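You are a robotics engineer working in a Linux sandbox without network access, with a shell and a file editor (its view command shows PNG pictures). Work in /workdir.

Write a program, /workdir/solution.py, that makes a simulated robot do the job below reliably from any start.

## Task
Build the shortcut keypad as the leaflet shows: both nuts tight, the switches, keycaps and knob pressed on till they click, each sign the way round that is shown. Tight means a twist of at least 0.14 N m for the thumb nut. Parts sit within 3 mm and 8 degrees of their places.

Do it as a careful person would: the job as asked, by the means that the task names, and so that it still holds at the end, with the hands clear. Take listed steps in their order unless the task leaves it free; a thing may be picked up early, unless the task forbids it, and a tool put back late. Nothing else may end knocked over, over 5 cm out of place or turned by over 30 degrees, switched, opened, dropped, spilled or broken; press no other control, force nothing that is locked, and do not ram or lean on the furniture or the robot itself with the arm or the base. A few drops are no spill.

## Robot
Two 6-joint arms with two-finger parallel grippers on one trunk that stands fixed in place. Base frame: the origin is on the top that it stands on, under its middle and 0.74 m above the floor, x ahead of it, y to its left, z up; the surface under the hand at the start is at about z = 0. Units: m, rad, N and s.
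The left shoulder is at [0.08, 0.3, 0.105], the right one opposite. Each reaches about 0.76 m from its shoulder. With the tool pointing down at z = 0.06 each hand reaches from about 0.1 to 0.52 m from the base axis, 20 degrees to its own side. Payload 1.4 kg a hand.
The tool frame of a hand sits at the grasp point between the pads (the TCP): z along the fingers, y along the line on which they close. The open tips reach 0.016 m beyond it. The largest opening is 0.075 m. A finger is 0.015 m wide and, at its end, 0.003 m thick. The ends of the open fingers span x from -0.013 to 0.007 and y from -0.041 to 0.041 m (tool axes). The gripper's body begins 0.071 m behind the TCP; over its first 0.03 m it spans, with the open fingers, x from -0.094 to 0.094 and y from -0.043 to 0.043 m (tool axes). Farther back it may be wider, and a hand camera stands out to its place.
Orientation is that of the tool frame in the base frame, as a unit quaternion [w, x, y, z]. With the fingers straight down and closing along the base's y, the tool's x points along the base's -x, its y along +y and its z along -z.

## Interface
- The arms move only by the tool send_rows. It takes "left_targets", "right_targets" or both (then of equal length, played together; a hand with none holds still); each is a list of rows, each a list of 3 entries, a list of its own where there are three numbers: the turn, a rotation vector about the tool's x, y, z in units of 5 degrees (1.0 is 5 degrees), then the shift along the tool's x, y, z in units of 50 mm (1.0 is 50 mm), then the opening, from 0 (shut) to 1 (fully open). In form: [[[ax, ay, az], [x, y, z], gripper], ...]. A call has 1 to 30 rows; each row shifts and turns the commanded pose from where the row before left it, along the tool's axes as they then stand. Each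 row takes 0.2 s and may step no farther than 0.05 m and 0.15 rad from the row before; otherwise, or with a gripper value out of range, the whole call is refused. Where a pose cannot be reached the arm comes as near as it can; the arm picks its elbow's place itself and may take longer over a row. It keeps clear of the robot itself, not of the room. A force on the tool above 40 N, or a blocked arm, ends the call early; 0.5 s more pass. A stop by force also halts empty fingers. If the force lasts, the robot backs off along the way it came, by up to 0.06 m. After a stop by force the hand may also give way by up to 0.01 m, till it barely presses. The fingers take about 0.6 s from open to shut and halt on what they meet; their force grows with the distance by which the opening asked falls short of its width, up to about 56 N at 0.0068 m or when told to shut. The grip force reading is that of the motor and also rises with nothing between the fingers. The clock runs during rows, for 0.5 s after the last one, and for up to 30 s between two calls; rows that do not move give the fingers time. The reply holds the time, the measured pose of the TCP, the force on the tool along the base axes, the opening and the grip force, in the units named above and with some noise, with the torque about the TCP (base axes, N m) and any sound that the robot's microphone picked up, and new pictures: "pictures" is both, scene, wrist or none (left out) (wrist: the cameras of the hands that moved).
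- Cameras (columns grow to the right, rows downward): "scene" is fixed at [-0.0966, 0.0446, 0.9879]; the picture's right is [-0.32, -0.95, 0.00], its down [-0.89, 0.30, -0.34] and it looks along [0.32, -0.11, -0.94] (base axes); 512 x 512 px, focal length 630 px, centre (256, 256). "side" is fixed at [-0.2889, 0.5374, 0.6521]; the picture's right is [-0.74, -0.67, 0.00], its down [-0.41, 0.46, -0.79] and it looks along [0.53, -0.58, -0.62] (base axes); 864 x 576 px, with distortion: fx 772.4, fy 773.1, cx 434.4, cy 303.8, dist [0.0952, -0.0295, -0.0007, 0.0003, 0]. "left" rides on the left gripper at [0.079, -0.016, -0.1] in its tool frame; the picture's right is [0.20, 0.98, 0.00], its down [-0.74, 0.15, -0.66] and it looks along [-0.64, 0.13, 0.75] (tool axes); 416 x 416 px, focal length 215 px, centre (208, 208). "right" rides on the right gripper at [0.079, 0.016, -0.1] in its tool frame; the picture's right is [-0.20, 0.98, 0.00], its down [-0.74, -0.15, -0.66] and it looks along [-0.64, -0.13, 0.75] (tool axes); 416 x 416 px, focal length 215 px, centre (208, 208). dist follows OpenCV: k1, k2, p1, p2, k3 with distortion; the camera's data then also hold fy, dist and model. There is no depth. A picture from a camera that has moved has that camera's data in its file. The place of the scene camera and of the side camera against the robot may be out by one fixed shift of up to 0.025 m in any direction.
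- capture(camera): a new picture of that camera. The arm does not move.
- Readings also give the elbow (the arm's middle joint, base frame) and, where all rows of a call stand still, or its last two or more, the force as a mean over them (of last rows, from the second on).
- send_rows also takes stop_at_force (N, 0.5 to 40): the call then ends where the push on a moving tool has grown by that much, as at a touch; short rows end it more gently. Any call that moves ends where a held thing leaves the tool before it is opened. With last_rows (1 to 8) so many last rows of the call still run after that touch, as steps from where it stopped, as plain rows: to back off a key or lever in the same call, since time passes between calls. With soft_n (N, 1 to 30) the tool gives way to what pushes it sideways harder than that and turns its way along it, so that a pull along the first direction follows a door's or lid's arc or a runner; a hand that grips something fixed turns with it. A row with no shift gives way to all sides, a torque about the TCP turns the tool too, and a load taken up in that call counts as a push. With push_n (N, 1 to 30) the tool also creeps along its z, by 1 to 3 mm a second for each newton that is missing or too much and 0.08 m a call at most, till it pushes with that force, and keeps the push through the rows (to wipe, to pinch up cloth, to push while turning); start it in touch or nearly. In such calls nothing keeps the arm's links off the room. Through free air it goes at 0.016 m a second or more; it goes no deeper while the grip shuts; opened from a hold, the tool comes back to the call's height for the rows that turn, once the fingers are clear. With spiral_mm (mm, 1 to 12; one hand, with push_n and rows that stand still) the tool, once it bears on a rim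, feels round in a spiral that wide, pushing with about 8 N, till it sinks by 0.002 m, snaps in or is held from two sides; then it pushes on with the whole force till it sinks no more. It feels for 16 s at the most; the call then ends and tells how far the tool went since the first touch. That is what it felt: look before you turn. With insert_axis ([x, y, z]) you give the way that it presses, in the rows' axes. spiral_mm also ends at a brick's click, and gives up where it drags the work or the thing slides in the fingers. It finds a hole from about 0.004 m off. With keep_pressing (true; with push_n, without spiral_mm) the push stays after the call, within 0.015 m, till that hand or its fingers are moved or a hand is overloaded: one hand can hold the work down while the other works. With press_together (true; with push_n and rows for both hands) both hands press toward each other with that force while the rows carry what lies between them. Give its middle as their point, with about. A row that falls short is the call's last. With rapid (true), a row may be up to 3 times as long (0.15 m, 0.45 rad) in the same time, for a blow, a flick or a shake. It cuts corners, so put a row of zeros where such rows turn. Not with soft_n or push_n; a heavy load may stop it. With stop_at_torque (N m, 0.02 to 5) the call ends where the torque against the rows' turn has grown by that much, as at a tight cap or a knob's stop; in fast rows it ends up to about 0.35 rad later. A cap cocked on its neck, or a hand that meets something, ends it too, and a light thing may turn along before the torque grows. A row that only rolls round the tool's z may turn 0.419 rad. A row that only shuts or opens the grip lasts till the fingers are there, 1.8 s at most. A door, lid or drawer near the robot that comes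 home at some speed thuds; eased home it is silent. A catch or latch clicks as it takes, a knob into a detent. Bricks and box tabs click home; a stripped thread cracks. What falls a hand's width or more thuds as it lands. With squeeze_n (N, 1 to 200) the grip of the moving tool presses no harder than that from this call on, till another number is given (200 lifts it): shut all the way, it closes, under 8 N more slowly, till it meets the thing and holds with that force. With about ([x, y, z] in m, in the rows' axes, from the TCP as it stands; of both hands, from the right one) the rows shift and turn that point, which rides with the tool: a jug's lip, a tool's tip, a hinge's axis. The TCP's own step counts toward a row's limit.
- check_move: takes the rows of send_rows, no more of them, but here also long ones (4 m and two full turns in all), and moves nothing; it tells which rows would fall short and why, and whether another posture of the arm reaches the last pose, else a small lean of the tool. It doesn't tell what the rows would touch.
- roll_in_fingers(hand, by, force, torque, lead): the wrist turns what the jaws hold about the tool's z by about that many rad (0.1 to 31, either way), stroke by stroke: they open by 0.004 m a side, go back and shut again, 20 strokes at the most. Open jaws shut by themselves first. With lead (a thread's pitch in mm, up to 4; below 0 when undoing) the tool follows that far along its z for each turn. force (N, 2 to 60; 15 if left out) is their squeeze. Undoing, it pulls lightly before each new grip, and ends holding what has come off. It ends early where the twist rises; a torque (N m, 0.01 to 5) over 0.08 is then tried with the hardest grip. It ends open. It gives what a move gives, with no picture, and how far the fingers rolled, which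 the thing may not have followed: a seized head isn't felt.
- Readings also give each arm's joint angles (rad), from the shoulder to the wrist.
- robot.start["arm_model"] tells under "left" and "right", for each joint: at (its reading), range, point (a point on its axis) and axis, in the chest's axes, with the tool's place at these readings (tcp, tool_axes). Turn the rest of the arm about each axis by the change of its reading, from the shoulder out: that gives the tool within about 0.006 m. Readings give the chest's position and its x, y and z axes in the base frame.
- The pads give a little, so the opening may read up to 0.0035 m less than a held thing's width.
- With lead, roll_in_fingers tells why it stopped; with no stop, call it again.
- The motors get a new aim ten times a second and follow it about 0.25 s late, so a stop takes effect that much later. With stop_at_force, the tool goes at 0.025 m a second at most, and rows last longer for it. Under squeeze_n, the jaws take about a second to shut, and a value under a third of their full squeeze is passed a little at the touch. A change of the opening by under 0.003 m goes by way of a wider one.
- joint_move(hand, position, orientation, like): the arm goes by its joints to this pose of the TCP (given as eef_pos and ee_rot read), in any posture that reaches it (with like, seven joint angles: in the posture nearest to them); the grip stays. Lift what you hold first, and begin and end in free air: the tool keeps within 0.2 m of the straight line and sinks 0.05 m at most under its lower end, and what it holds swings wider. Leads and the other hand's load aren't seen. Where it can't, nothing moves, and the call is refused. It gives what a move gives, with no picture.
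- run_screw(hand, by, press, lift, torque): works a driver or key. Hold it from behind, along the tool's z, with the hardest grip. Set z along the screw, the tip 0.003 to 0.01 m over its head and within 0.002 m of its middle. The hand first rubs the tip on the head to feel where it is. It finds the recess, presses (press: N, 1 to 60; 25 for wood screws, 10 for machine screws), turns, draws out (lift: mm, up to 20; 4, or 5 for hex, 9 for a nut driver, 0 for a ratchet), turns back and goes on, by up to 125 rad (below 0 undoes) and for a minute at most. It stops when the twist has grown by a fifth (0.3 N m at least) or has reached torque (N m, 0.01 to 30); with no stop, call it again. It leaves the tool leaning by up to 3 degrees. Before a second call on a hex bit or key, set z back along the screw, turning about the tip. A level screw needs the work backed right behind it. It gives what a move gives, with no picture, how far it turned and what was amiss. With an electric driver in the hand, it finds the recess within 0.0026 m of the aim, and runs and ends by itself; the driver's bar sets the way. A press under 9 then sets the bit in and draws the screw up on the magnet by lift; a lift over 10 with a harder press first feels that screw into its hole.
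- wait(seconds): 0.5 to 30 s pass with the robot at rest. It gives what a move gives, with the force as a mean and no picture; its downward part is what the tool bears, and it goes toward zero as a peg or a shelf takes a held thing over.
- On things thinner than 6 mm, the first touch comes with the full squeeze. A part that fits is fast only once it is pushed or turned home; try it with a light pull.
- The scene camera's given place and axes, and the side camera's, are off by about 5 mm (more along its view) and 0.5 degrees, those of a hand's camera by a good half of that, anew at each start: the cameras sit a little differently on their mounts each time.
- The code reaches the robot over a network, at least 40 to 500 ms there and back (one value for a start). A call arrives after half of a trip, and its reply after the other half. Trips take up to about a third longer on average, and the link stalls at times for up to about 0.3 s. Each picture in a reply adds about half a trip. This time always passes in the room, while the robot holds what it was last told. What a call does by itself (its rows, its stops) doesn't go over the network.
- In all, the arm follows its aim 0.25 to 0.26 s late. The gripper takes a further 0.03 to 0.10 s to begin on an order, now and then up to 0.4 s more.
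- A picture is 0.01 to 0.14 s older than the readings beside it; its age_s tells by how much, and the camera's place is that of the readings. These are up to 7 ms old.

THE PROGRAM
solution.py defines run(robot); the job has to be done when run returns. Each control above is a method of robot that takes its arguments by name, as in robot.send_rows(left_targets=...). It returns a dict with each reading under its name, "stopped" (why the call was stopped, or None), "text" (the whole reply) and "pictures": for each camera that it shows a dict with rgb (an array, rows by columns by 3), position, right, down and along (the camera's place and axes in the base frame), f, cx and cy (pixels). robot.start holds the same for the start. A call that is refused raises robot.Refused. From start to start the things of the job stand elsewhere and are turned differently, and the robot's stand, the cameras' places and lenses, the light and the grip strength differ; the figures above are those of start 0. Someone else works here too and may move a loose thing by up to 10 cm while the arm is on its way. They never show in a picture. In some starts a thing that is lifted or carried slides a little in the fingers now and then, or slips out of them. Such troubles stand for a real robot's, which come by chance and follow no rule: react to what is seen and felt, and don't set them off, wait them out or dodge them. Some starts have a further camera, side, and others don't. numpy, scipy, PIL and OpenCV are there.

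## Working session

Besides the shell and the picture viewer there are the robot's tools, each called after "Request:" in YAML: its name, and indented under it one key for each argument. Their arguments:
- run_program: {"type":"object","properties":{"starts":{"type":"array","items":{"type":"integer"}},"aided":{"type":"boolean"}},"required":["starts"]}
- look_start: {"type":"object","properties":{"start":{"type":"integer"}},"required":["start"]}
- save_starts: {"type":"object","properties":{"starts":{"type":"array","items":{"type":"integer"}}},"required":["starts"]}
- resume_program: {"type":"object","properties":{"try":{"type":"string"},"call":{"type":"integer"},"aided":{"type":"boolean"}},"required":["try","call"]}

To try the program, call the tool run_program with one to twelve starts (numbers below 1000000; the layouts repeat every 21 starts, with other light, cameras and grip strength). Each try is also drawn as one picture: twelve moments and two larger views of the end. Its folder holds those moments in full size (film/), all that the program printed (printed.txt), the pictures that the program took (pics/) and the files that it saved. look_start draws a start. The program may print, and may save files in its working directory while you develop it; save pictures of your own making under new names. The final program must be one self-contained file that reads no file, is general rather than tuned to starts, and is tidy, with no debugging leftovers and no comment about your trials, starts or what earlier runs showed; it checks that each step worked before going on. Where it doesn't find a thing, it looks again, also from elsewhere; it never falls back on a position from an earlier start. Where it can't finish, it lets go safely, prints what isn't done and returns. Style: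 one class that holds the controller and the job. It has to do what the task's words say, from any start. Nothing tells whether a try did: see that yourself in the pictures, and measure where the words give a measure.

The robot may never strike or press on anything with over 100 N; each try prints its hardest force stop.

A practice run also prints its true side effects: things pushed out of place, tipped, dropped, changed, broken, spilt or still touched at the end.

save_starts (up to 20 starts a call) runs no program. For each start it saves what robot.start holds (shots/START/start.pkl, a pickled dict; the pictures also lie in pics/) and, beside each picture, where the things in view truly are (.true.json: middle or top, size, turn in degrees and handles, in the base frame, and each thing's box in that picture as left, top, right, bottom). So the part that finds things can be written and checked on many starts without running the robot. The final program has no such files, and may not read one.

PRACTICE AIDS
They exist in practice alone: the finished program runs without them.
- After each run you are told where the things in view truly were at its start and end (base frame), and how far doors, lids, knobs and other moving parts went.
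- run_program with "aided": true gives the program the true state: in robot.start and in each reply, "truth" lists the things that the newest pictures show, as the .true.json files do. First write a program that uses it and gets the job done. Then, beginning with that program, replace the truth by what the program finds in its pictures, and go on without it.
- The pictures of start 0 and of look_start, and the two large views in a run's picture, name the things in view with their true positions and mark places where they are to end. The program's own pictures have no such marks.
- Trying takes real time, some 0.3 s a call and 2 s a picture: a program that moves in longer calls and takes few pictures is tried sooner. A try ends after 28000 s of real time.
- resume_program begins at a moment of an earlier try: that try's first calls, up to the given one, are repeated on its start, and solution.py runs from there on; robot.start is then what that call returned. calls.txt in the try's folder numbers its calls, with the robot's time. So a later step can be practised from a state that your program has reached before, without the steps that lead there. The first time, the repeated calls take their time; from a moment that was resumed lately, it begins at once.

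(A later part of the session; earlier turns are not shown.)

```bash
cd /workdir; ls; wc -l src/*.py; cat src/00_head.py src/10_math.py src/15_shapes.py
```

```text
__pycache__
a1.py
a10.py
a11.py
a12.py
a13.py
a14.py
a15.py
a16.py
a17.py
a18.py
a19.py
a2.py
a20.py
a21.py
a22.py
a23.py
a24.py
a25.py
a26.py
a27.py
a3.py
a4.py
a5.py
a6.py
a7.py
a8.py
a9.py
ba.py
base.py
cal0.pkl
calib0.py
coll.npy
coll.pkl
coll0.npy
coll1.npy
ctl.py
dev.py
dv.py
e1.py
e2.py
e3.py
e4.py
e5.py
ed.py
exp059.py
fake.py
finger.pkl
g1.py
g2.py
g3.py
g4.py
g5.py
g6.py
g7.py
hard.pkl
hop.py
hs.py
hs2.py
hs3.py
kp.py
lag.pkl
lag2.pkl
lag3.pkl
last.py
lg.py
lg2.py
lr.py
lv.sh
map.pkl
mk.sh
mont.py
o.txt
o1.pkl
o1.py
o1.txt
o2.pkl
o2.txt
p1.py
p2.py
p3.py
p4.py
p5.py
pics
q1.py
q2.py
q3.py
q4.py
q5.py
q6.py
q7.py
q8.py
rp.py
runs
shots
sm.py
solution.py
src
src_053
src_058
src_059
src_old6
st
start0
t1.py
t10.py
t11.py
t12.py
t13.py
t14.py
t15.py
t16.py
t17.py
t18.py
t19.py
t2.py
t20.py
t21.py
t22.py
t3.py
t4.py
t5.py
t6.py
t7.py
t8.py
t9.py
truth.py
u1.py
u2.py
v1.py
v2.py
v3.py
vf.py
view
views0.pkl
vis0.py
w1.py
w10.py
w11.py
w12.py
w13.py
w14.py
w15.py
w16.py
w2.py
w3.py
w4.py
w5.py
w6.py
w7.py
w8.py
w9.py
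x1.py
x2.py
x3.py
    71 src/00_head.py
    89 src/10_math.py
   162 src/15_shapes.py
   260 src/20_arm.py
   218 src/30_camera.py
   219 src/40_find.py
   179 src/50_plan.py
   508 src/60_handle.py
    97 src/70_job.py
  1803 total
"""Builds the shortcut keypad with two soft arms and their hand cameras.

Lengths are in m and angles in rad, except in the tables of shapes, which are in mm.
A pose is a 4 x 4 matrix.  The keypad's frame lies on the table midway between its studs,
with x toward the knob and y away from the wooden strip.
"""
import itertools
import re
from collections import Counter

import cv2
import numpy as np
from numpy.linalg import inv, norm
from scipy.ndimage import maximum_filter
from scipy.optimize import linear_sum_assignment
from scipy.signal import fftconvolve
from scipy.spatial import ConvexHull, cKDTree
from scipy.spatial.transform import Rotation

MM = 1e-3
DEG = np.pi / 180
JOINTS = [0, 1, 3, 4, 5, 6]
FULL_GAP = 0.075
FLAT = [0, 0, 1, 0, 0, -1]
DOWN = np.diag([-1.0, 1.0, -1.0, 1.0])

# Friction: how far a joint trails its aim while it moves, and how far it may at rest.
SLIDE = np.array([3.5, 7, 4.5, 5, 5, 5]) * 1e-3
STICK = np.array([8, 18, 10, 13, 13, 13]) * 1e-3
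BACKLASH = np.array([2.2, 0, 0, 0, 0, 0]) * 1e-3
STIFFNESS = np.array([80, 80, 80, 10, 10, 10])
LINK_MASSES = np.array([0, 1.3, 1.2, 0.4, 0.4, 0.7])

# Errors of an arm, usual value and spread.  The rows: joint offsets, sag per N m of gravity,
# twist of the arm's foot, twist of the camera's mount.
USUAL_ERRORS = np.array([[0, 0, 24, 0, 0, 0], [0, 1.2, 0, 24, 35, 0],
                         [0, 0, 0, 0, -14, 0], [0, 0, 0, 0, 0, 0]]) * 1e-3
ERROR_SPREAD = np.array([[25, 20, 20, 55, 40, 35], [0, 1, 1.5, 6, 10, 0],
                         [8, 8, 6, 8, 8, 0], [0.4, 0.4, 0.4, 3, 3, 3]]) * 1e-3

# Joint angles of the views over the table; the same angles give the mirrored pose on the right.
SURVEY = [[-0.9, -0.4, 1.9, 1.4, 1.8, -1.7], [-0.1, -0.3, 1.9, 1.4, 1.9, -1.5],
          [0.9, 0.0, 1.8, 1.3, 2.0, -1.8], [1.1, -0.3, 1.9, 1.4, 1.7, -1.3],
          [0.9, 0.4, 1.2, 1.35, 1.6, 0.0], [0.6, -0.2, 1.9, 1.3, 1.3, 1.4],
          [0.5, -0.3, 2.0, 1.3, 1.1, 1.9], [0.3, -0.3, 2.0, 1.3, 1.3, 1.8],
          [-0.7, -0.3, 1.9, 1.0, 1.3, 1.8], [-0.9, 0.0, 1.8, 1.3, 1.1, 1.7],
          [-1.6, -0.3, 2.0, 1.3, 1.2, 1.5], [-1.3, -0.3, 1.8, 1.4, 1.3, 1.1]]
PARK = np.array([-0.9, -0.1, 1.7, 1.4, 1.57, 0.0])

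# Outlines of the left hand's fingers as its camera sees them: x, outward from the pad, z.
FINGERS = np.array([[[13.1, 15.9, -47.7], [9.7, 6.2, -17.2], [5.2, 3.1, 15.2],
                     [5.2, 0.3, 15.2], [-8.3, -0.1, 11.6], [-41.0, 0.8, -36.6]],
                    [[12.8, 13.4, -48.1], [9.5, 4.6, -16.4], [5.8, 2.9, 14.8],
                     [5.8, 0.1, 14.8], [-7.2, 0.4, 15.3], [-41.9, -0.5, -36.1]]]) * MM
# Cross sections of a finger from its tip up: z, least x, greatest x, thickness.
FINGER_SECTIONS = np.array([[15.2, -8, 5.5, 3], [-17, -29, 9.6, 5.5],
                            [-48, -46, 13, 15], [-68, -50, 16, 29]]) * MM
TIP = 15.2 * MM
PAD = -1.3 * MM
TIPS = np.array([[-1, 0, 0, PAD], [0, 1, 0, 0], [0, 0, -1, TIP], [0, 0, 0, 1]])
LOOKOUT = 52 * MM
LEAN = 9 * DEG
CRUISE = 0.085
OPENING = 15 * MM
HOVER = 35 * MM
GIVE = 0.1 * MM
TIGHT = 0.27
FIRM = 40
LIGHT = 4
DIAGONALS = np.array([[1, 1], [-1, -1], [1, -1], [-1, 1]]) / np.sqrt(2)
ROLL = 72 * DEG


class Record:
    """A plain bundle of named values."""

    def __init__(self, **values):
        vars(self).update(values)


def turn(vector):
    """Rotation matrices of rotation vectors."""
    vector = np.asarray(vector, float)
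    angle = norm(vector, axis=-1)[..., None, None] + 1e-30
    skew = np.cross(np.eye(3), vector[..., None, :]) / angle
    return np.eye(3) + np.sin(angle) * skew + (1 - np.cos(angle)) * skew @ skew


def frame(rotation, position):
    """Poses of rotations and positions."""
    rotation, position = np.asarray(rotation, float), np.asarray(position, float)
    pose = np.zeros(np.broadcast_shapes(rotation.shape[:-2], position.shape[:-1]) + (4, 4))
    pose[..., :3, :3], pose[..., :3, 3], pose[..., 3, 3] = rotation, position, 1
    return pose


def twist(vector):
    """Poses of six numbers: a shift and a rotation vector."""
    vector = np.asarray(vector, float)
    return frame(turn(vector[..., 3:]), vector[..., :3])


def untwist(pose):
    return np.r_[pose[:3, 3], Rotation.from_matrix(pose[:3, :3]).as_rotvec()]


def level(x=0.0, y=0.0, z=0.0, yaw=0.0):
    """Poses that are only shifted and turned about z."""
    return twist(np.stack(np.broadcast_arrays(x, y, z, 0, 0, yaw), -1))


def heading(pose):
    return np.arctan2(pose[..., 1, 0], pose[..., 0, 0])


def wrap(angle):
    return (angle + np.pi) % (2 * np.pi) - np.pi


def levelled(pose):
    return level(*pose[:3, 3], heading(pose))


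def at_height(pose, z):
    return level(0, 0, z - pose[2, 3]) @ pose


def backed(tool, distance):
    """A pose of the tool, drawn back along its fingers."""
    return tool @ level(z=-distance)


def carry(pose, points):
    """The points of a frame, seen from outside it."""
    return points @ np.swapaxes(pose[..., :3, :3], -1, -2) + pose[..., None, :3, 3]


def unit(vectors):
    return vectors / (norm(vectors, axis=-1, keepdims=True) + 1e-12)


def span(half, step):
    """Even steps from -half to half."""
    return np.linspace(-half, half, 2 * round(half / step) + 1)


def grid(*ranges):
    """All combinations of the ranges' values, one row for each range."""
    return np.reshape(np.meshgrid(*ranges, indexing='ij'), (len(ranges), -1))


def edge_points(corners, counts):
    """Points spread along a line through the corners, each with the line's direction."""
    points = [a + np.outer((np.arange(n) + 1) / (n + 1), b - a)
              for a, b, n in zip(corners, corners[1:], counts)]
    return np.vstack(points), np.repeat(unit(np.diff(corners, axis=0)), counts, axis=0)


def correlate(image, kernel):
    return fftconvolve(image, kernel[::-1, ::-1].conj(), 'same').real


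def oblong(length, width, z=0.0, x=0.0, y=0.0, corner=0.0):
    """The corners of a rectangle, which may be cut off."""
    a, b = length / 2, width / 2
    half = [[a, corner - b], [a, b - corner], [a - corner, b], [corner - a, b]] if corner else [[a, -b], [a, b]]
    return np.array([[x + sign * u, y + sign * v, z] for sign in (1, -1) for u, v in half])


def circle(diameter, z=0.0, x=0.0, count=24):
    angles = np.arange(count) * 2 * np.pi / count
    return np.c_[x + diameter / 2 * np.cos(angles), diameter / 2 * np.sin(angles), np.full(count, z)]


def drawn(corners, step=1.5, facing=1):
    """The edges of a flat figure that faces up or down.  Each row holds a point, the edge's direction and two
    normals; the point shows where just one of these faces the camera."""
    corners = np.vstack([corners, corners[0]])
    points, tangents = edge_points(corners, np.ceil(norm(np.diff(corners, axis=0), axis=1) / step).astype(int))
    return np.c_[points * MM, tangents, np.tile([0, 0, facing, 0, 0, -1], (len(points), 1))]


def solid(*rings, step=1.5):
    """The edges of the convex body round these corners; each one shows only where it is on the outline."""
    hull, rows = ConvexHull(np.vstack(rings)), []
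    normals = hull.equations[:, :3]
    for face, corner in np.ndindex(hull.neighbors.shape):
        other, ends = hull.neighbors[face, corner], hull.points[np.delete(hull.simplices[face], corner)]
        if other > face and normals[face] @ normals[other] < 0.999:
            points, tangents = edge_points(ends, [int(np.ceil(norm(ends[1] - ends[0]) / step))])
            rows.append(np.c_[points * MM, tangents, np.tile(np.r_[normals[face], normals[other]], (len(points), 1))])
    return np.vstack(rows)


def sign(*halves, upright=False):
    """The edges of a keycap's sign, from one half of each of its figures."""
    figures = [np.array(half + [(x, -y) for x, y in half[::-1] if y]) for half in halves]
    return [drawn(np.c_[figure[:, ::-1] if upright else figure, [10.2] * len(figure)], 1.2) for figure in figures]


def part(name, kind, *colours, x=0.0, marks=()):
    """A part, with x as its place along the keypad.  Its frame lies in the middle of its underside."""
    forms = [Record(kind=kind, shape=np.vstack([*kind.edges, *marks])),
             *(Record(kind=lying, shape=np.vstack(lying.edges)) for lying in kind.tumbled)]
    return Record(name=name, colours=np.array(colours), x=x * MM, forms=forms, **vars(forms[0]),
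                  pose=None, slot=None, done=False, upset=False, turned=0.0, tried=[])


def likeness(colours, wanted):
    """How like one of the wanted colours these are, from 0 to 1.  Light changes much but the hue, and that too
    where it overexposes the picture."""
    colours, best = np.float32(colours).clip(0), np.inf
    hues = np.complex64(np.exp(2j * np.pi / 3 * np.arange(3)))
    chroma, shade = colours @ hues, np.log(colours.mean(-1) + 20)
    for colour, gain in itertools.product(wanted, (1, 1.3, 1.65)):
        exposed = np.minimum(gain * colour, 255)
        own = exposed @ hues
        change = (chroma - own) * np.exp(-1j * np.angle(own))
        best = np.minimum(best, (change.real / (20 + 0.6 * abs(own))) ** 2 + (change.imag / (18 + 0.12 * abs(own))) ** 2
                          + ((shade - np.log(exposed.mean() + 20)) / 0.85) ** 2 + (np.log(gain) / 0.8) ** 2)
    return 1 / (1 + best ** 2)


def kind(size, turns, edges, patch=None, force=3, dip=0.0, upright=True, **lengths):
    """What parts of a kind share.  So many turns leave it the same, and its patch has the part's colour.

    handle, width: where along it the fingers hold it, and how far apart.
    floor, tips: how far above its underside the fingers come down beside it, and where they grip.
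    entry, seat: the height of its underside where it first meets the keypad, and where it ends.
    lead, dip: where along it that first meeting is, and by what angle that end is lowered for it.
    lever: how far from there a wrong turn matters.
    """
    low, high = np.array(size).T * MM
    patch = np.array(patch or size).T * MM
    lengths = dict.fromkeys(['handle', 'floor', 'entry', 'seat', 'lead', 'lever'], 0) | lengths
    return Record(middle=(low + high) / 2, half=(high - low) / 2, top=high[2], turns=turns, edges=edges,
                  patch=Record(middle=patch.mean(0), half=(patch[1] - patch[0]) / 2), long=high[0] > 0.1,
                  force=force, dip=dip, upright=upright, tumbled=[],
                  **{name: length * MM for name, length in lengths.items()})


def tumbled(upright, angle, *edges):
    """The kind that a part belongs to when it has rolled over by so many degrees, with its top toward x."""
    shape = np.vstack(edges).reshape(-1, 4, 3)
    flat = abs(shape[:, 2:, 2]).min(1) == 1
    shape = shape @ turn([0, angle * DEG, 0]).T
    shape[flat, 3] = [0, 0, -1]
    low, high = shape[:, 0].min(0), shape[:, 0].max(0)
    shape[:, 0] -= [(low[0] + high[0]) / 2, 0, low[2]]
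    turns = 1 if angle < 180 else upright.turns and 4
    return kind(block(*(high - low) / MM), turns, [shape.reshape(-1, 12)], upright=False,
                width=upright.width / MM, tips=1.5)


def block(length, width, height):
    return [(-length / 2, length / 2), (-width / 2, width / 2), (0, height)]


SLOTS = [-60, -36, -12, 12, 36, 60]
STUDS = [-95, 95]
BASE = kind([(-113, 113), (-45, 29), (0, 12)], 1,
            [solid(oblong(222, 72, 3, y=-8), oblong(224.7, 74, 12.7, y=-8), step=6),
             drawn(np.array([[-112, -31, 13.2], [112, -31, 13.2]]), 12),
             *(solid(circle(13, 14.5, x, 16), circle(13, 18, x, 16), step=2) for x in STUDS),
             *(solid(circle(5.2, 19, x, 12), circle(5.2, 36.2, x, 12)) for x in STUDS)],
            patch=[(-113, 113), (-44, -31), (0, 12)])
BOARD = kind(block(210, 44, 2), 1,
             [solid(oblong(209.8, 43.8, 0), oblong(209.8, 43.8, 2), step=5),
              *(drawn(oblong(4.5, 2.8, 2, x, 13), 2.5) for x in SLOTS),
              *(drawn(oblong(2.8, 2.8, 2, x)) for x in SLOTS[:5]),
              solid(oblong(11.3, 11.3, 2, SLOTS[5]), oblong(11.3, 11.3, 8.8, SLOTS[5]), step=2),
              solid(circle(6, 9, SLOTS[5], 12), circle(6, 18, SLOTS[5], 12), step=2),
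              *(drawn(circle(13, 3.5, x, 16), 4) for x in STUDS)],
             handle=SLOTS[5], width=11.3, tips=3, floor=2, entry=37, seat=18, force=5,
             lead=STUDS[1], dip=1.5 * DEG, lever=50)
PLATE = kind(block(214, 48, 4), 2,
             [drawn(oblong(214, 48, 4, corner=2), 5),
              *(drawn(oblong(14.2, 14.2, 4, x), 4) for x in SLOTS),
              *(drawn(circle(5.8, 4, x, 8), 4) for x in STUDS)],
             width=48, tips=-4, entry=37, seat=21, force=6, lever=107)
NUT = kind(block(21, 21, 13), 0,
           [solid(circle(21.5, 3.3), circle(21.5, 12.8), step=3), drawn(circle(5.4, 12.8, 0, 8), 4)],
           width=21.5, tips=4, entry=37, seat=29.7)
SWITCH = kind(block(15, 15, 16), 4,
              [solid(oblong(13.4, 13.4), oblong(15.8, 15.8, 8.5), oblong(12.3, 12.3, 12), step=2)],
              width=15.5, tips=6.2, entry=25, seat=19.7, force=11, lever=7.5)
CAP = kind(block(17.5, 17.5, 11), 1,
           [solid(oblong(18.5, 18.5, corner=1), oblong(15.5, 15.5, 10, corner=1), step=2)],
           width=18, tips=3, entry=35.3, seat=31.5, force=4, lever=9)
KNOB = kind(block(21, 21, 17), 0, [solid(circle(21.2), circle(21, 15.8), step=3)],
            width=21, tips=5, entry=36, seat=26, force=12)
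NUT.tumbled = [tumbled(NUT, angle, *NUT.edges) for angle in (90, 180)]
SWITCH.tumbled = [tumbled(SWITCH, 90, *SWITCH.edges)]
CAP.tumbled = [tumbled(CAP, angle, *CAP.edges) for angle in (98.5, 180)]
KNOB.tumbled = [tumbled(KNOB, angle, *KNOB.edges) for angle in (90, 180)]
MAST = solid(circle(100, 0, count=32), circle(100, 42, count=32), step=5)


def leaflet():
    """The parts in the order in which they are put together.  The middle switch is the first of the switches,
    as it sets the plate right for the others."""
    brass = (122, 102, 33), (230, 200, 105)
    return [part('base', BASE, (160, 118, 88)),
            part('board', BOARD, (66, 136, 86)),
            part('plate', PLATE, (190, 198, 205)),
            part('first nut', NUT, *brass, x=STUDS[0]),
            part('second nut', NUT, *brass, x=STUDS[1]),
            part('yellow switch', SWITCH, (218, 196, 58), x=SLOTS[2]),
            part('blue switch', SWITCH, (52, 101, 180), x=SLOTS[1]),
            part('red switch', SWITCH, (173, 57, 52), x=SLOTS[0]),
            part('green switch', SWITCH, (55, 126, 70), x=SLOTS[3]),
            part('brown switch', SWITCH, (115, 83, 61), x=SLOTS[4]),
            part('teal keycap', CAP, (70, 156, 155), x=SLOTS[0],
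                 marks=sign([(-4.2, 3.7), (-2.2, 3.7)], [(-2.6, 0), (3.9, 3.9)])),
            part('orange keycap', CAP, (233, 141, 60), x=SLOTS[1], marks=sign([(-2.5, 3.4), (3.9, 0)])),
            part('purple keycap', CAP, (135, 105, 186), x=SLOTS[2],
                 marks=sign([(-5.1, 3.8), (0.2, 0)], [(-0.4, 3.8), (5.2, 0)])),
            part('pink keycap', CAP, (236, 164, 194), x=SLOTS[3],
                 marks=sign([(-3.8, 1.5), (-1.2, 1.5), (2.8, 4.2)])),
            part('cream keycap', CAP, (210, 210, 196), x=SLOTS[4],
                 marks=sign([(-3.7, 4.2), (-2.3, 4.2)], [(-0.6, 4.1), (4.2, 0)], upright=True)),
            part('knob', KNOB, (34, 36, 40), x=SLOTS[5])]
```

```bash
cd /workdir; cat src/20_arm.py src/50_plan.py
```

```text
class Stuck(Exception):
    """The job cannot go on."""


class Mishap(Exception):
    """A step went wrong and may be tried again."""


class KeypadBuilder:
    """The controller of both arms, and the job."""

    def __init__(self, robot):
        self.robot = robot
        self.reply = robot.start
        self.arms = [self.make_arm('left', 1), self.make_arm('right', -1)]
        self.sounds = []
        self.clicks = 0
        self.sprung = False
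        self.views = []
        self.things = leaflet()
        self.base, self.board, self.plate = self.things[:3]
        self.nuts = self.things[3:5]
        self.base.slot, self.base.done = np.eye(4), True
        self.fixtures = []
        self.clutter = cKDTree(np.empty((0, 2)))
        self.table = (0.26, 0.0), (0.32, 0.7)
        self.rear = level(0.6)
        self.busy = None

    light = LIGHT  # DEV
    def mounted(self, thing, arm): pass  # DEV
    def note(self, *what): pass  # DEV

    # ------------------------------------------------------------------ kinematics

    def make_arm(self, name, side):
        start = self.robot.start
        model, picture = start['arm_model'][name], start['pictures'][name]
        chest = np.array([0, 0, start['chest position'][2]])
        home = np.array(model['at'])[JOINTS]
        tool_axes = Rotation.from_matrix(np.array(model['tool_axes']).T).as_matrix()
        camera_axes = np.c_[picture['right'], picture['down'], picture['along']]
        camera = frame(Rotation.from_matrix(camera_axes).as_matrix(), picture['position'])
        tcp = frame(tool_axes, model['tcp'] + chest)
        lens = np.array([[picture['f'], 0, picture['cx'] - 0.5],
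                         [0, picture['f'], picture['cy'] - 0.5], [0, 0, 1]])
        return Record(name=name, side=side, home=home, limits=np.array(model['range'])[JOINTS],
                      points=np.array(model['point'])[JOINTS] + chest,
                      axes=unit(np.array(model['axis'])[JOINTS]), tcp=tcp, lens=lens,
                      mount=inv(tcp) @ camera, errors=USUAL_ERRORS.copy(), motor=home.copy(),
                      link=home.copy(), aim=home.copy(), opening=1.0, gap=FULL_GAP, load=None, hold=None)

    @staticmethod
    def chain(arm, joints):
        """The tool's pose as the motors tell it, with each joint's axis and a point on it."""
        spins = turn(arm.axes * (joints - arm.home)[..., None])
        steps = frame(spins, arm.points - (spins @ arm.points[..., None])[..., 0])
        poses = np.stack(list(itertools.accumulate(np.moveaxis(steps, -3, 0), np.matmul)), -3)
        axes = (poses[..., :3, :3] @ arm.axes[..., None])[..., 0]
        points = (poses[..., :3, :3] @ arm.points[..., None])[..., 0] + poses[..., :3, 3]
        return poses[..., 5, :, :] @ arm.tcp, axes, points

    def jacobian(self, arm, joints, offset=np.eye(4)):
        tcp, axes, points = self.chain(arm, joints)
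        shifts = np.cross(axes, (tcp @ offset)[..., None, :3, 3] - points)
        return np.swapaxes(np.concatenate([shifts, axes], -1), -1, -2)

    def tool(self, arm, joints=None, errors=None):
        """The tool's true pose: the joints are off, and they sag under the links' weight."""
        joints = arm.link if joints is None else joints
        offset, sag, foot, _ = np.moveaxis(arm.errors if errors is None else errors, -2, 0)
        tcp, axes, points = self.chain(arm, joints)
        middles = points.copy()
        middles[..., 1:3, :] = (points[..., 1:3, :] + points[..., 2:4, :]) / 2
        middles[..., 5, :] = (tcp @ [-0.04, 0, -0.12, 1])[..., :3]
        beyond = np.triu(np.tile(LINK_MASSES, (6, 1)))
        levers = beyond @ middles - beyond.sum(1)[:, None] * points
        torques = (axes * np.cross(levers, [0, 0, -9.81])).sum(-1)
        return twist(foot) @ self.chain(arm, joints + offset + sag * torques)[0]

    def solve(self, arm, goal, margin=0.03):
        """The joints that truly put the tool at the goals, and which goals they reach."""
        wrist = goal @ [-0.044, 0, -0.166, 1]
        bearing = np.arctan2(wrist[..., 1] - arm.points[0, 1], wrist[..., 0] - arm.points[0, 0])
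        roll = wrap(np.arctan2(-goal[..., 0, 1], goal[..., 1, 1]) - bearing)
        joints = np.stack(np.broadcast_arrays(-bearing * arm.side, 0.3, 1.6, 1.2, 1.57, roll * arm.side), -1)
        for _ in range(12):
            pose = self.tool(arm, joints)
            skew = np.cross(pose[..., :3, :3], goal[..., :3, :3], axis=-2).sum(-1) / 2
            error = np.concatenate([(goal - pose)[..., :3, 3], skew], -1)
            if abs(error).max() < 1e-5:
                break
            jacobian = self.jacobian(arm, joints)
            flipped = np.swapaxes(jacobian, -1, -2)
            step = np.linalg.solve(flipped @ jacobian + 1e-6 * np.eye(6), flipped @ error[..., None])[..., 0]
            joints = joints + step / np.maximum(1, abs(step).max(-1, keepdims=True) / 0.5)
        inside = (joints > arm.limits[:, 0] + margin) & (joints < arm.limits[:, 1] - margin)
        return joints, inside.all(-1) & (abs(error).max(-1) < 2e-4)

    # ------------------------------------------------------------------ motion

    def read_joints(self, arm):
        """The joint readings, made finer by the reading of the tool's pose."""
        joints = np.array(self.reply[arm.name + '_joint angles'])[JOINTS]
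        w, x, y, z = self.reply[arm.name + '_ee_rot']
        pose = self.chain(arm, joints)[0]
        error = np.r_[self.reply[arm.name + '_eef_pos'] - pose[:3, 3],
                      (Rotation.from_quat([x, y, z, w]) * Rotation.from_matrix(pose[:3, :3].T)).as_rotvec()]
        weights = 1 / np.repeat([5e-5, 6e-4], 3)
        system = self.jacobian(arm, joints) * weights[:, None]
        return joints + np.linalg.solve(system.T @ system + np.eye(6) / 5e-4 ** 2, system.T @ (error * weights))

    def steps(self, arm, path):
        """The tool's shift and turn from each joint aim to the next."""
        poses = self.chain(arm, np.array(path))[0]
        return np.array([untwist(step) for step in inv(poses[:-1]) @ poses[1:]]).reshape(-1, 2, 3)

    def command(self, control, arm, path, **options):
        """Hands joint aims to a control as rows, and counts the clicks of parts that latch or spring out."""
        rows = [[(spin / (5 * DEG)).tolist(), (shift / 0.05).tolist(), arm.opening]
                for shift, spin in self.steps(arm, [arm.aim, *path])]
        try:
            reply = control(**{arm.name + '_targets': rows}, **options)
        except self.robot.Refused as refusal:
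            raise Mishap('the robot refused a move: %s' % refusal) from None
        heard = re.findall(r'\w+', reply.get('heard') or '')
        self.sounds += heard
        self.clicks += heard.count('snap') - heard.count('pop')
        self.sprung |= 'pop' in heard
        return reply

    def send(self, arm, path, free=True, look=False, **options):
        """Plays joint aims, one a row.  In free air, a joint cannot trail by more than friction holds."""
        longest = np.array([0.046, 0.142]) * (3 if options.get('rapid') else 1)
        for _ in range(3):
            counts = (norm(self.steps(arm, [arm.aim, *path]), axis=2) / longest).max(1)
            path = [aim for start, goal, count in zip([arm.aim, *path], path, counts)
                    for aim in np.linspace(start, goal, int(count) + 2)[1:]]
        if len(path) + look > 30:
            self.send(arm, path[:24], free, **options)
            return self.send(arm, path[24:], free, look, **options)
        self.reply = self.command(self.robot.send_rows, arm, path + path[-1:] * look,
                                  pictures='wrist' if look else 'none', **options)
        motor = self.read_joints(arm)
        moved, lag = motor - arm.motor, path[-1] - motor
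        short = any('out of reach' in key for key in self.reply)
        if self.reply['stopped']:
            lag = 0 * lag
        elif free or short:
            slid = abs(moved) > 0.003 + 2 * BACKLASH
            lag = np.clip(lag, np.where(slid & (moved > 0), 0.3 * SLIDE, -STICK),
                          np.where(slid & (moved < 0), -0.3 * SLIDE, STICK))
        arm.motor, arm.aim = motor, motor + lag
        arm.link = np.clip(arm.link, motor - BACKLASH, motor + BACKLASH)
        arm.gap = self.reply[arm.name + '_finger_gap']
        if arm.load and arm.gap < arm.load.kind.width - 5 * MM:
            raise Mishap('the %s slipped out of the fingers' % arm.load.name)
        if self.reply['stopped'] and 'stop_at_torque' not in options:
            raise Mishap('the %s arm was stopped: %s' % (arm.name, self.reply['stopped']))
        self.note('short?', [value for key, value in self.reply.items() if 'out of reach' in key])
        return self.make_view(arm) if look else None

    def route(self, arm, stops, pace=1.0):
        """Aims on straight lines in joint space, the last beyond the goal by what friction will take."""
        last = stops[-1] - ([arm.link] + list(stops))[-2]
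        stops, path = [arm.aim, *stops[:-1], stops[-1] + np.tanh(last / 0.01) * (SLIDE + BACKLASH)], []
        for start, goal in zip(stops, stops[1:]):
            count = 20 * (norm(self.steps(arm, np.linspace(start, goal, 21)), axis=2) / [0.04, 0.135]).max()
            path += [*np.linspace(start, goal, int(count / pace) + 2)[1:], goal]
        return path[:-1]

    def glide(self, arm, joints, pace=1.0, **options):
        return self.send(arm, self.route(arm, [joints], pace), rapid=pace > 1, **options)

    def move(self, arm, pose, **options):
        return self.glide(arm, self.above(arm, pose)[0], **options)

    def above(self, arm, pose, rise=0.0):
        """The joints for poses raised by so much; where the wrist would end its range, the tool tips outward."""
        pose = level(0, 0, rise) @ pose
        across = unit(np.cross(pose[..., :3, 3] - arm.points[0], [0, 0, 1]))
        joints, reached = self.solve(arm, pose)
        for _ in range(6):
            excess = np.clip(joints[..., 3:4] - arm.limits[3, 1] + 0.05, 0, 0.3)
            if excess.max() < 0.015:
                break
            pose = frame(turn(across * excess) @ pose[..., :3, :3], pose[..., :3, 3])
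            joints, reached = self.solve(arm, pose)
        return joints, reached

    def grip(self, arm, gap, **options):
        arm.opening = float(np.clip(gap / FULL_GAP, 0, 1))
        return self.send(arm, [arm.aim], free=False, **options)

    def landing(self, arm, offset, height, joints=None):
        """The joints that bring a frame on the tool to a height by the shoulder alone."""
        joints = (arm.link if joints is None else joints).copy()
        for _ in range(3):
            joints[1] += (height - (self.tool(arm, joints) @ offset)[2, 3]) / self.jacobian(arm, joints, offset)[2, 1]
        return joints

    def hover(self, arm, offset, goal, rise, **options):
        """Goes to where the shoulder alone has to sink by so much to bring a frame on the tool to the goal."""
        joints = self.above(arm, goal @ inv(offset))[0]
        return self.glide(arm, self.landing(arm, offset, goal[2, 3] + rise, joints), **options)

    def trim(self, arm, goal, tolerance, band, offset=np.eye(4), rise=0.0, lever=0.0):
        """Nudges single joints past their friction till a frame on the tool is at a goal, or would sink onto it
        from a rise.  The height has to be right within a band, and a turn about z counts by how far it moves
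        the end of the lever."""
        for _ in range(10):
            joints = self.landing(arm, offset, goal[2, 3]) if rise else arm.link
            pose, jacobian = self.tool(arm, joints) @ offset, self.jacobian(arm, joints, offset)
            error = np.r_[(goal - pose)[:3, 3], 0, 0, wrap(heading(goal) - heading(pose))]
            askew = abs(error[5]) * lever > 2 * tolerance
            step, used = np.zeros(6), [0, 1, 2] + [5] * bool(askew)
            if askew or norm(error[:2]) > tolerance or abs(error[2]) > band:
                step[used] = np.linalg.solve(jacobian[np.ix_(used, used)], error[used])
                step[:3] *= abs(step[:3]) * norm(jacobian[:3, :3].T / [tolerance, tolerance, band], axis=1) > 0.7
            if rise:
                lift = self.landing(arm, offset, goal[2, 3] + rise, arm.link + step * [1, 0, 1, 1, 1, 1])[1] - arm.link[1]
                step[1] = lift * (abs(lift * jacobian[2, 1]) > band)
            way, lag = np.sign(step), arm.aim - arm.motor
            self.note('  trim', error[[0, 1, 2, 5]] / MM, step / MM, lag / MM)
            if not step.any() or (way * lag > 2.2 * STICK).any():
                break
            slack = way * (arm.link - arm.motor) + BACKLASH
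            nudge = np.maximum(way * lag + np.maximum(0.6 * abs(step), 0.3 * SLIDE), SLIDE + slack + abs(step))
            self.send(arm, [arm.motor + np.where(step, way * nudge, lag * [1, 0.3, 0.3, 0.3, 0.3, 0.3])], free=False)

    def sink(self, arm, offset, height, force=0.0):
        """Takes a frame on the tool to a height, and so far beyond that it would push with a force.  Only the
        shoulder moves, so that friction keeps the other joints as they are."""
        height -= force * (self.jacobian(arm, arm.link, offset)[2, 1] ** 2 / STIFFNESS[1] + 0.45 * MM)
        start = arm.motor + (arm.aim - arm.motor) * [0.6, 1, 0, 0.3, 0.3, 0.3]
        end, shoulder = start.copy(), self.landing(arm, offset, height)[1]
        end[1] = shoulder + SLIDE[1] * np.sign(shoulder - arm.link[1])
        count = int(abs(height - (self.tool(arm) @ offset)[2, 3]) / (3.5 * MM)) + 2
        self.send(arm, np.linspace(start, end, count), free=False)

    def descend(self, arm, offset, height, past):
        """Sinks till a frame on the tool bears on what it should meet at a height, or is so far past it, or
        something clicks; gives how far past it has got."""
        heard = len(self.sounds)
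        for force in np.arange(4, 20, 2.5):
            self.sink(arm, offset, height, force)
            push = self.reply[arm.name + '_wrist_force'][2]
            sunk = height - (self.tool(arm) @ offset)[2, 3] - GIVE * push
            if push > 3.3 or sunk > past or 'snap' in self.sounds[heard:]:
                break
        self.note('descend', sunk / MM, force, push)
        return sunk

    def press(self, arm, pose, force, pace=0.12, aside=(0, 0), **options):
        """Aims at a pose and so far beyond it that the tool pushes down, and maybe aside, with a force."""
        joints = self.above(arm, pose)[0]
        torques = [*aside, -force] @ self.jacobian(arm, joints)[:3]
        return self.glide(arm, joints + torques * (1 / STIFFNESS + arm.errors[1]), pace, free=False, **options)

    # ------------------------------------------------------------------ planning

    @staticmethod
    def hand_points(gap):
        """Points on the fingers, the four corners of each tip first, and on the gripper's body."""
        heights = np.array([15.2, 8, 0, -8, -17, -32, -48, -68]) * MM
        sections = np.transpose([np.interp(-heights, -FINGER_SECTIONS[:, 0], column) for column in FINGER_SECTIONS.T])
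        fingers = [[x, side * (gap / 2 + y), z] for z, low, high, thick in sections
                   for x in (low, high) for y in (0, thick) for side in (-1, 1)]
        return np.vstack([fingers, grid(span(0.09, 0.03), span(0.04, 0.02), [-0.071, -0.1]).T])

    @staticmethod
    def outside(past):
        """The distance from a box of points that lie so far past each of its sides; negative inside."""
        return norm(past.clip(0), axis=-1) + past.max(-1).clip(None, 0)

    def crowding(self, points, ignored=None, margin=6 * MM):
        """By how many mm sets of points come too near to things, summed over the things."""
        boxes = [(thing.pose @ level(*thing.kind.middle), thing.kind.half, 0) for thing in self.things
                 if thing is not ignored and thing.pose is not None]
        low = points[..., 2] < 0.02
        nearest = np.ones(low.shape)
        nearest[low] = np.hypot(self.clutter.query(points[low][:, :2], distance_upper_bound=margin)[0],
                                (points[low][:, 2] - 0.01).clip(0))
        total = 0.5 * (margin - nearest.min(-1)).clip(0)
        for pose, half, radius in boxes + self.fixtures:
            near = (abs(points - pose[:3, 3]) < abs(pose[:3, :3]) @ half + radius + margin).all(-1)
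            past, distance = abs(carry(inv(pose), points[near])) - half, np.ones(near.shape)
            past = np.c_[self.outside(past[:, :2]) - radius, past[:, 2]]
            distance[near] = self.outside(past)
            total = total + (margin - distance.min(-1)).clip(0)
        return total / MM

    def allowed(self, arm, path):
        """How many of these joint aims in a row the robot would reach."""
        text = self.command(self.robot.check_move, arm, path)['text']
        short = re.search(r'fall short\W+rows? (\d+)', text)
        return len(path) if 'every row is in reach' in text else int(short.group(1)) - 1 if short else 0

    def hub(self, arm, joints):
        """Joints of an upright hand at an easy distance from its shoulder, turned like these."""
        return np.r_[np.clip(joints[0], -1.0, 1.0), PARK[1:5], joints[5]]

    def make_way(self, arm):
        """Parks the other arm."""
        if self.busy not in (None, arm):
            self.travel(self.busy, PARK)

    def travel(self, arm, joints, **options):
        """Goes up, across and down again, by way of an easy distance from the shoulder if things are in the way."""
        self.make_way(arm)
        self.busy = None if joints is PARK else arm
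        start, end = (self.above(arm, pose, max(CRUISE - pose[2, 3], 0))[0]
                      for pose in self.tool(arm, np.array([arm.link, joints])))
        points = self.hand_points(max(arm.gap, arm.opening * FULL_GAP))
        if arm.load:
            kind = arm.load.kind
            points = np.vstack([points, carry(arm.hold, grid(*map(span, kind.half, kind.half)).T + kind.middle)])
        first, last = self.hub(arm, start), self.hub(arm, end)
        ways = [[start, *middle, end] for middle in ([], [first], [last], [first, last])]
        sweeps = [np.vstack([np.linspace(a, b, 9) for a, b in zip(way, way[1:])]) for way in ways]
        costs = [self.crowding(carry(self.tool(arm, sweep), points), arm.load, 0.015).max() + len(way)
                 for way, sweep in zip(ways, sweeps)]
        way = next((ways[i] for i in np.argsort(costs) if self.allowed(arm, sweeps[i]) == len(sweeps[i])), ways[-1])
        stops = [stop for stop, before in zip(way, [arm.link] + way) if abs(stop - before).max() > 0.02]
        stops = [stop for stop in stops if abs(stop - joints).max() > 0.02]
        return self.send(arm, self.route(arm, stops + [joints]), **options)

    def grasps(self, kind):
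        """Ways to hold a part: the tool's poses in the part's frame, before and after the grip has set the part
        straight between the pads, how awkward each is, and which will do to mount it or to roll it upright."""
        if kind is PLATE:
            yaw, pitch, roll, along = grid([0, 180], span(30, 15), span(18, 6), [0, -20, 20])
        else:
            yaws = np.arange(0, 360, 180 if not kind.upright else 90 if kind.long else 15)
            yaws = yaws[(yaws % 90 != 45) | (kind.turns == 0)]
            yaw, pitch, roll, along = grid(yaws, span(36, 12), span(12, 12), 0)
        square = np.round(yaw / 90) * 90 if kind.turns else yaw
        plain = (roll == 0) & (abs(pitch) <= 15 * kind.long) & (yaw == square)
        height = np.where(plain | kind.long, kind.tips, 1.5 * MM)
        shift = kind.handle - (along + 20 * (kind is PLATE)) * MM * np.cos(yaw * DEG)
        poses = []
        for spun, tipped in (yaw, roll), (square, roll * (kind is PLATE)):
            lean = frame(turn(np.outer(pitch, [0, DEG, 0])) @ turn(np.outer(tipped, [DEG, 0, 0])), [0, 0, 0])
            spin = level(yaw=spun * DEG) @ DOWN @ lean @ level(-PAD, 0, 4 * MM - TIP)
            tips = carry(spin, self.hand_points(kind.width)[:8])[..., 2].reshape(-1, 4, 2).min(1)
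            poses.append(level(shift, 0, height - (tips.max(1) if kind is PLATE else tips.min(1))) @ spin)
        blind = (kind is BOARD) * (1 - np.cos(yaw * DEG))
        awkward = (abs(pitch) / 12) ** 1.3 + abs(roll) / 4 + abs(along) / 15 + abs(yaw - square) / 12 + blind
        return *poses, awkward, np.flatnonzero(plain if kind.upright else poses[1][:, 0, 2] < -0.5)

    def effort(self, arm, thing, tools, opening):
        """What speaks against these poses of the tool; infinite where they are out of reach."""
        joints, reached = self.solve(arm, tools, 0.05)
        effort, joints, tools = np.full(reached.shape, np.inf), joints[reached], tools[reached]
        if reached.any():
            room = np.minimum(joints - arm.limits[:, 0], arm.limits[:, 1] - joints).min(-1)
            points = carry(tools, self.hand_points(thing.kind.width + opening))
            crowded = self.crowding(points, thing) + (0.02 - points[:, 64:, 2].min(1)).clip(0) / MM
            cramped = (0.2 - norm(tools[:, :2, 3] - arm.points[0, :2], axis=-1)).clip(0) * 20
            stretched = 8 * (1.2 - joints[:, 2]).clip(0)
            effort[reached] = 0.6 * crowded + 4 * (0.2 - room).clip(0) + cramped + stretched + 0.2 * abs(joints[:, 0])
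        return effort

    def targets(self, thing):
        """The equally good poses of a part on the keypad; for a tumbled one, poses on the table from which it
        topples the rest of a quarter turn."""
        kind = thing.kind
        if not kind.upright:
            tipped = twist([0, 0, 0, 0, -ROLL, 0]) @ level(*-kind.middle)
            return self.free_spots(thing) @ level(z=-carry(tipped, thing.shape[:, :3])[:, 2].min()) @ tipped
        turns = kind.turns or 12
        return self.base.pose @ level(thing.x, 0, kind.seat, np.arange(turns) * 2 * np.pi / turns)

    def free_spots(self, thing):
        """Poses on the open table where a part can be put down to take a new grip."""
        poses = level(*grid(np.arange(0.14, 0.4, 0.02), span(0.4, 0.02), 0, np.arange(0, 360, 45) * DEG))
        outline = grid(*(span(half + 0.012, 0.018) for half in thing.kind.half[:2]), 0.005).T
        costs = self.crowding(carry(poses, outline), thing, 0.025) + 40 * norm(poses[:, :2, 3] - [0.28, 0], axis=1)
        chosen = []
        for pose in poses[np.argsort(costs)]:
            if len(chosen) < 24 and all(norm(pose - other) > 0.07 for other in chosen):
                chosen.append(pose)
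        return np.array(chosen)

    def plan(self, thing):
        """Chooses the arm, the grip and where to bring a part: to the keypad, or first to a free spot."""
        before, after, awkward, plain = self.grasps(thing.kind)
        for tool in thing.tried:
            awkward = awkward + 4 * (norm((thing.pose @ before - tool) * [1, 1, 1, 30], axis=(1, 2)) < 0.25)
        targets, direct, picks, places, verdicts = self.targets(thing), [], [], [], {}
        for arm in self.arms:
            tools = targets[:, None] @ after[plain]
            placing = sum(self.effort(arm, thing, level(z=rise) @ tools, 6 * MM)
                          for rise in (0, thing.kind.entry - thing.kind.seat))
            if thing.kind in (SWITCH, CAP):
                placing += 9 * abs(tools[..., :3, 1] @ self.base.pose[:3, 0])
            picking = self.effort(arm, thing, thing.pose @ before, OPENING) + awkward
            swings = abs(wrap(heading(targets) - heading(thing.pose))) * (0.7 if thing.kind.long else 0.1)
            direct += [(picking[i] + costs.min(), arm, i, targets[costs.argmin()], thing.kind.upright)
                       for i, costs in zip(plain, placing.T + swings)]
            picks.append(picking)
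            places.append(placing.min(0) + awkward[plain])

        def staged():
            spots = self.free_spots(thing)
            onward = np.min([self.effort(arm, thing, spots[:, None] @ after[plain], OPENING) + placing
                             for arm, placing in zip(self.arms, places)], (0, 2))
            if thing.kind is PLATE:
                spots = spots @ frame(inv(levelled(thing.pose))[:3, :3] @ thing.pose[:3, :3],
                                      [0, 0, PLATE.half[1] * abs(thing.pose[2, 1])])
            for arm, picking in zip(self.arms, picks):
                best = np.argsort(picking)[:80]
                staging = self.effort(arm, thing, spots @ after[best, None], 6 * MM) + onward
                yield from ((picking[i] + 4 + costs.min(), arm, i, spots[costs.argmin()], False)
                            for i, costs in zip(best, staging))

        for limit, more in ((4 + np.min(picks) + np.min(places), list), (np.inf, staged)):
            for cost, arm, i, goal, final in sorted([*direct, *more()], key=lambda option: option[0]):
                tools = thing.pose @ before[i], goal @ after[i]
                if cost < limit and all(self.in_reach(arm, tool, verdicts, 5 * MM) for tool in tools):
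                    self.note('plan', thing.name, thing.kind.upright, arm.name, final, cost, awkward[i], len(verdicts), goal[:2, 3] / MM)
                    return Record(arm=arm, grasp=before[i], hold=inv(after[i]), goal=goal, final=final)
        raise Stuck('no hand can reach the %s' % thing.name)

    def in_reach(self, arm, tool, verdicts, margin):
        """Asks the robot whether it would come down to a pose, and a margin past it, without meeting itself."""
        key = arm.name, tool.tobytes()
        if key not in verdicts:
            self.make_way(arm)
            hover = backed(tool, HOVER)
            poses = [at_height(hover, max(CRUISE, hover[2, 3])), hover, backed(tool, HOVER / 2),
                     *(level(*np.array([[0, 0, -2], [1, 0, 0], [0, 1, 0], [-1, 0, 0], [0, -1, 0]]).T * margin) @ tool)]
            joints, reached = self.above(arm, np.array(poses))
            hub = self.hub(arm, joints[0])
            path = np.vstack([np.linspace(arm.aim, hub, 4)[1:], np.linspace(hub, joints[0], 5)[1:-1], joints])
            verdicts[key] = reached.all() and self.solve(arm, tool, 0.015)[1] and self.allowed(arm, path) == len(path)
        return verdicts[key]
```

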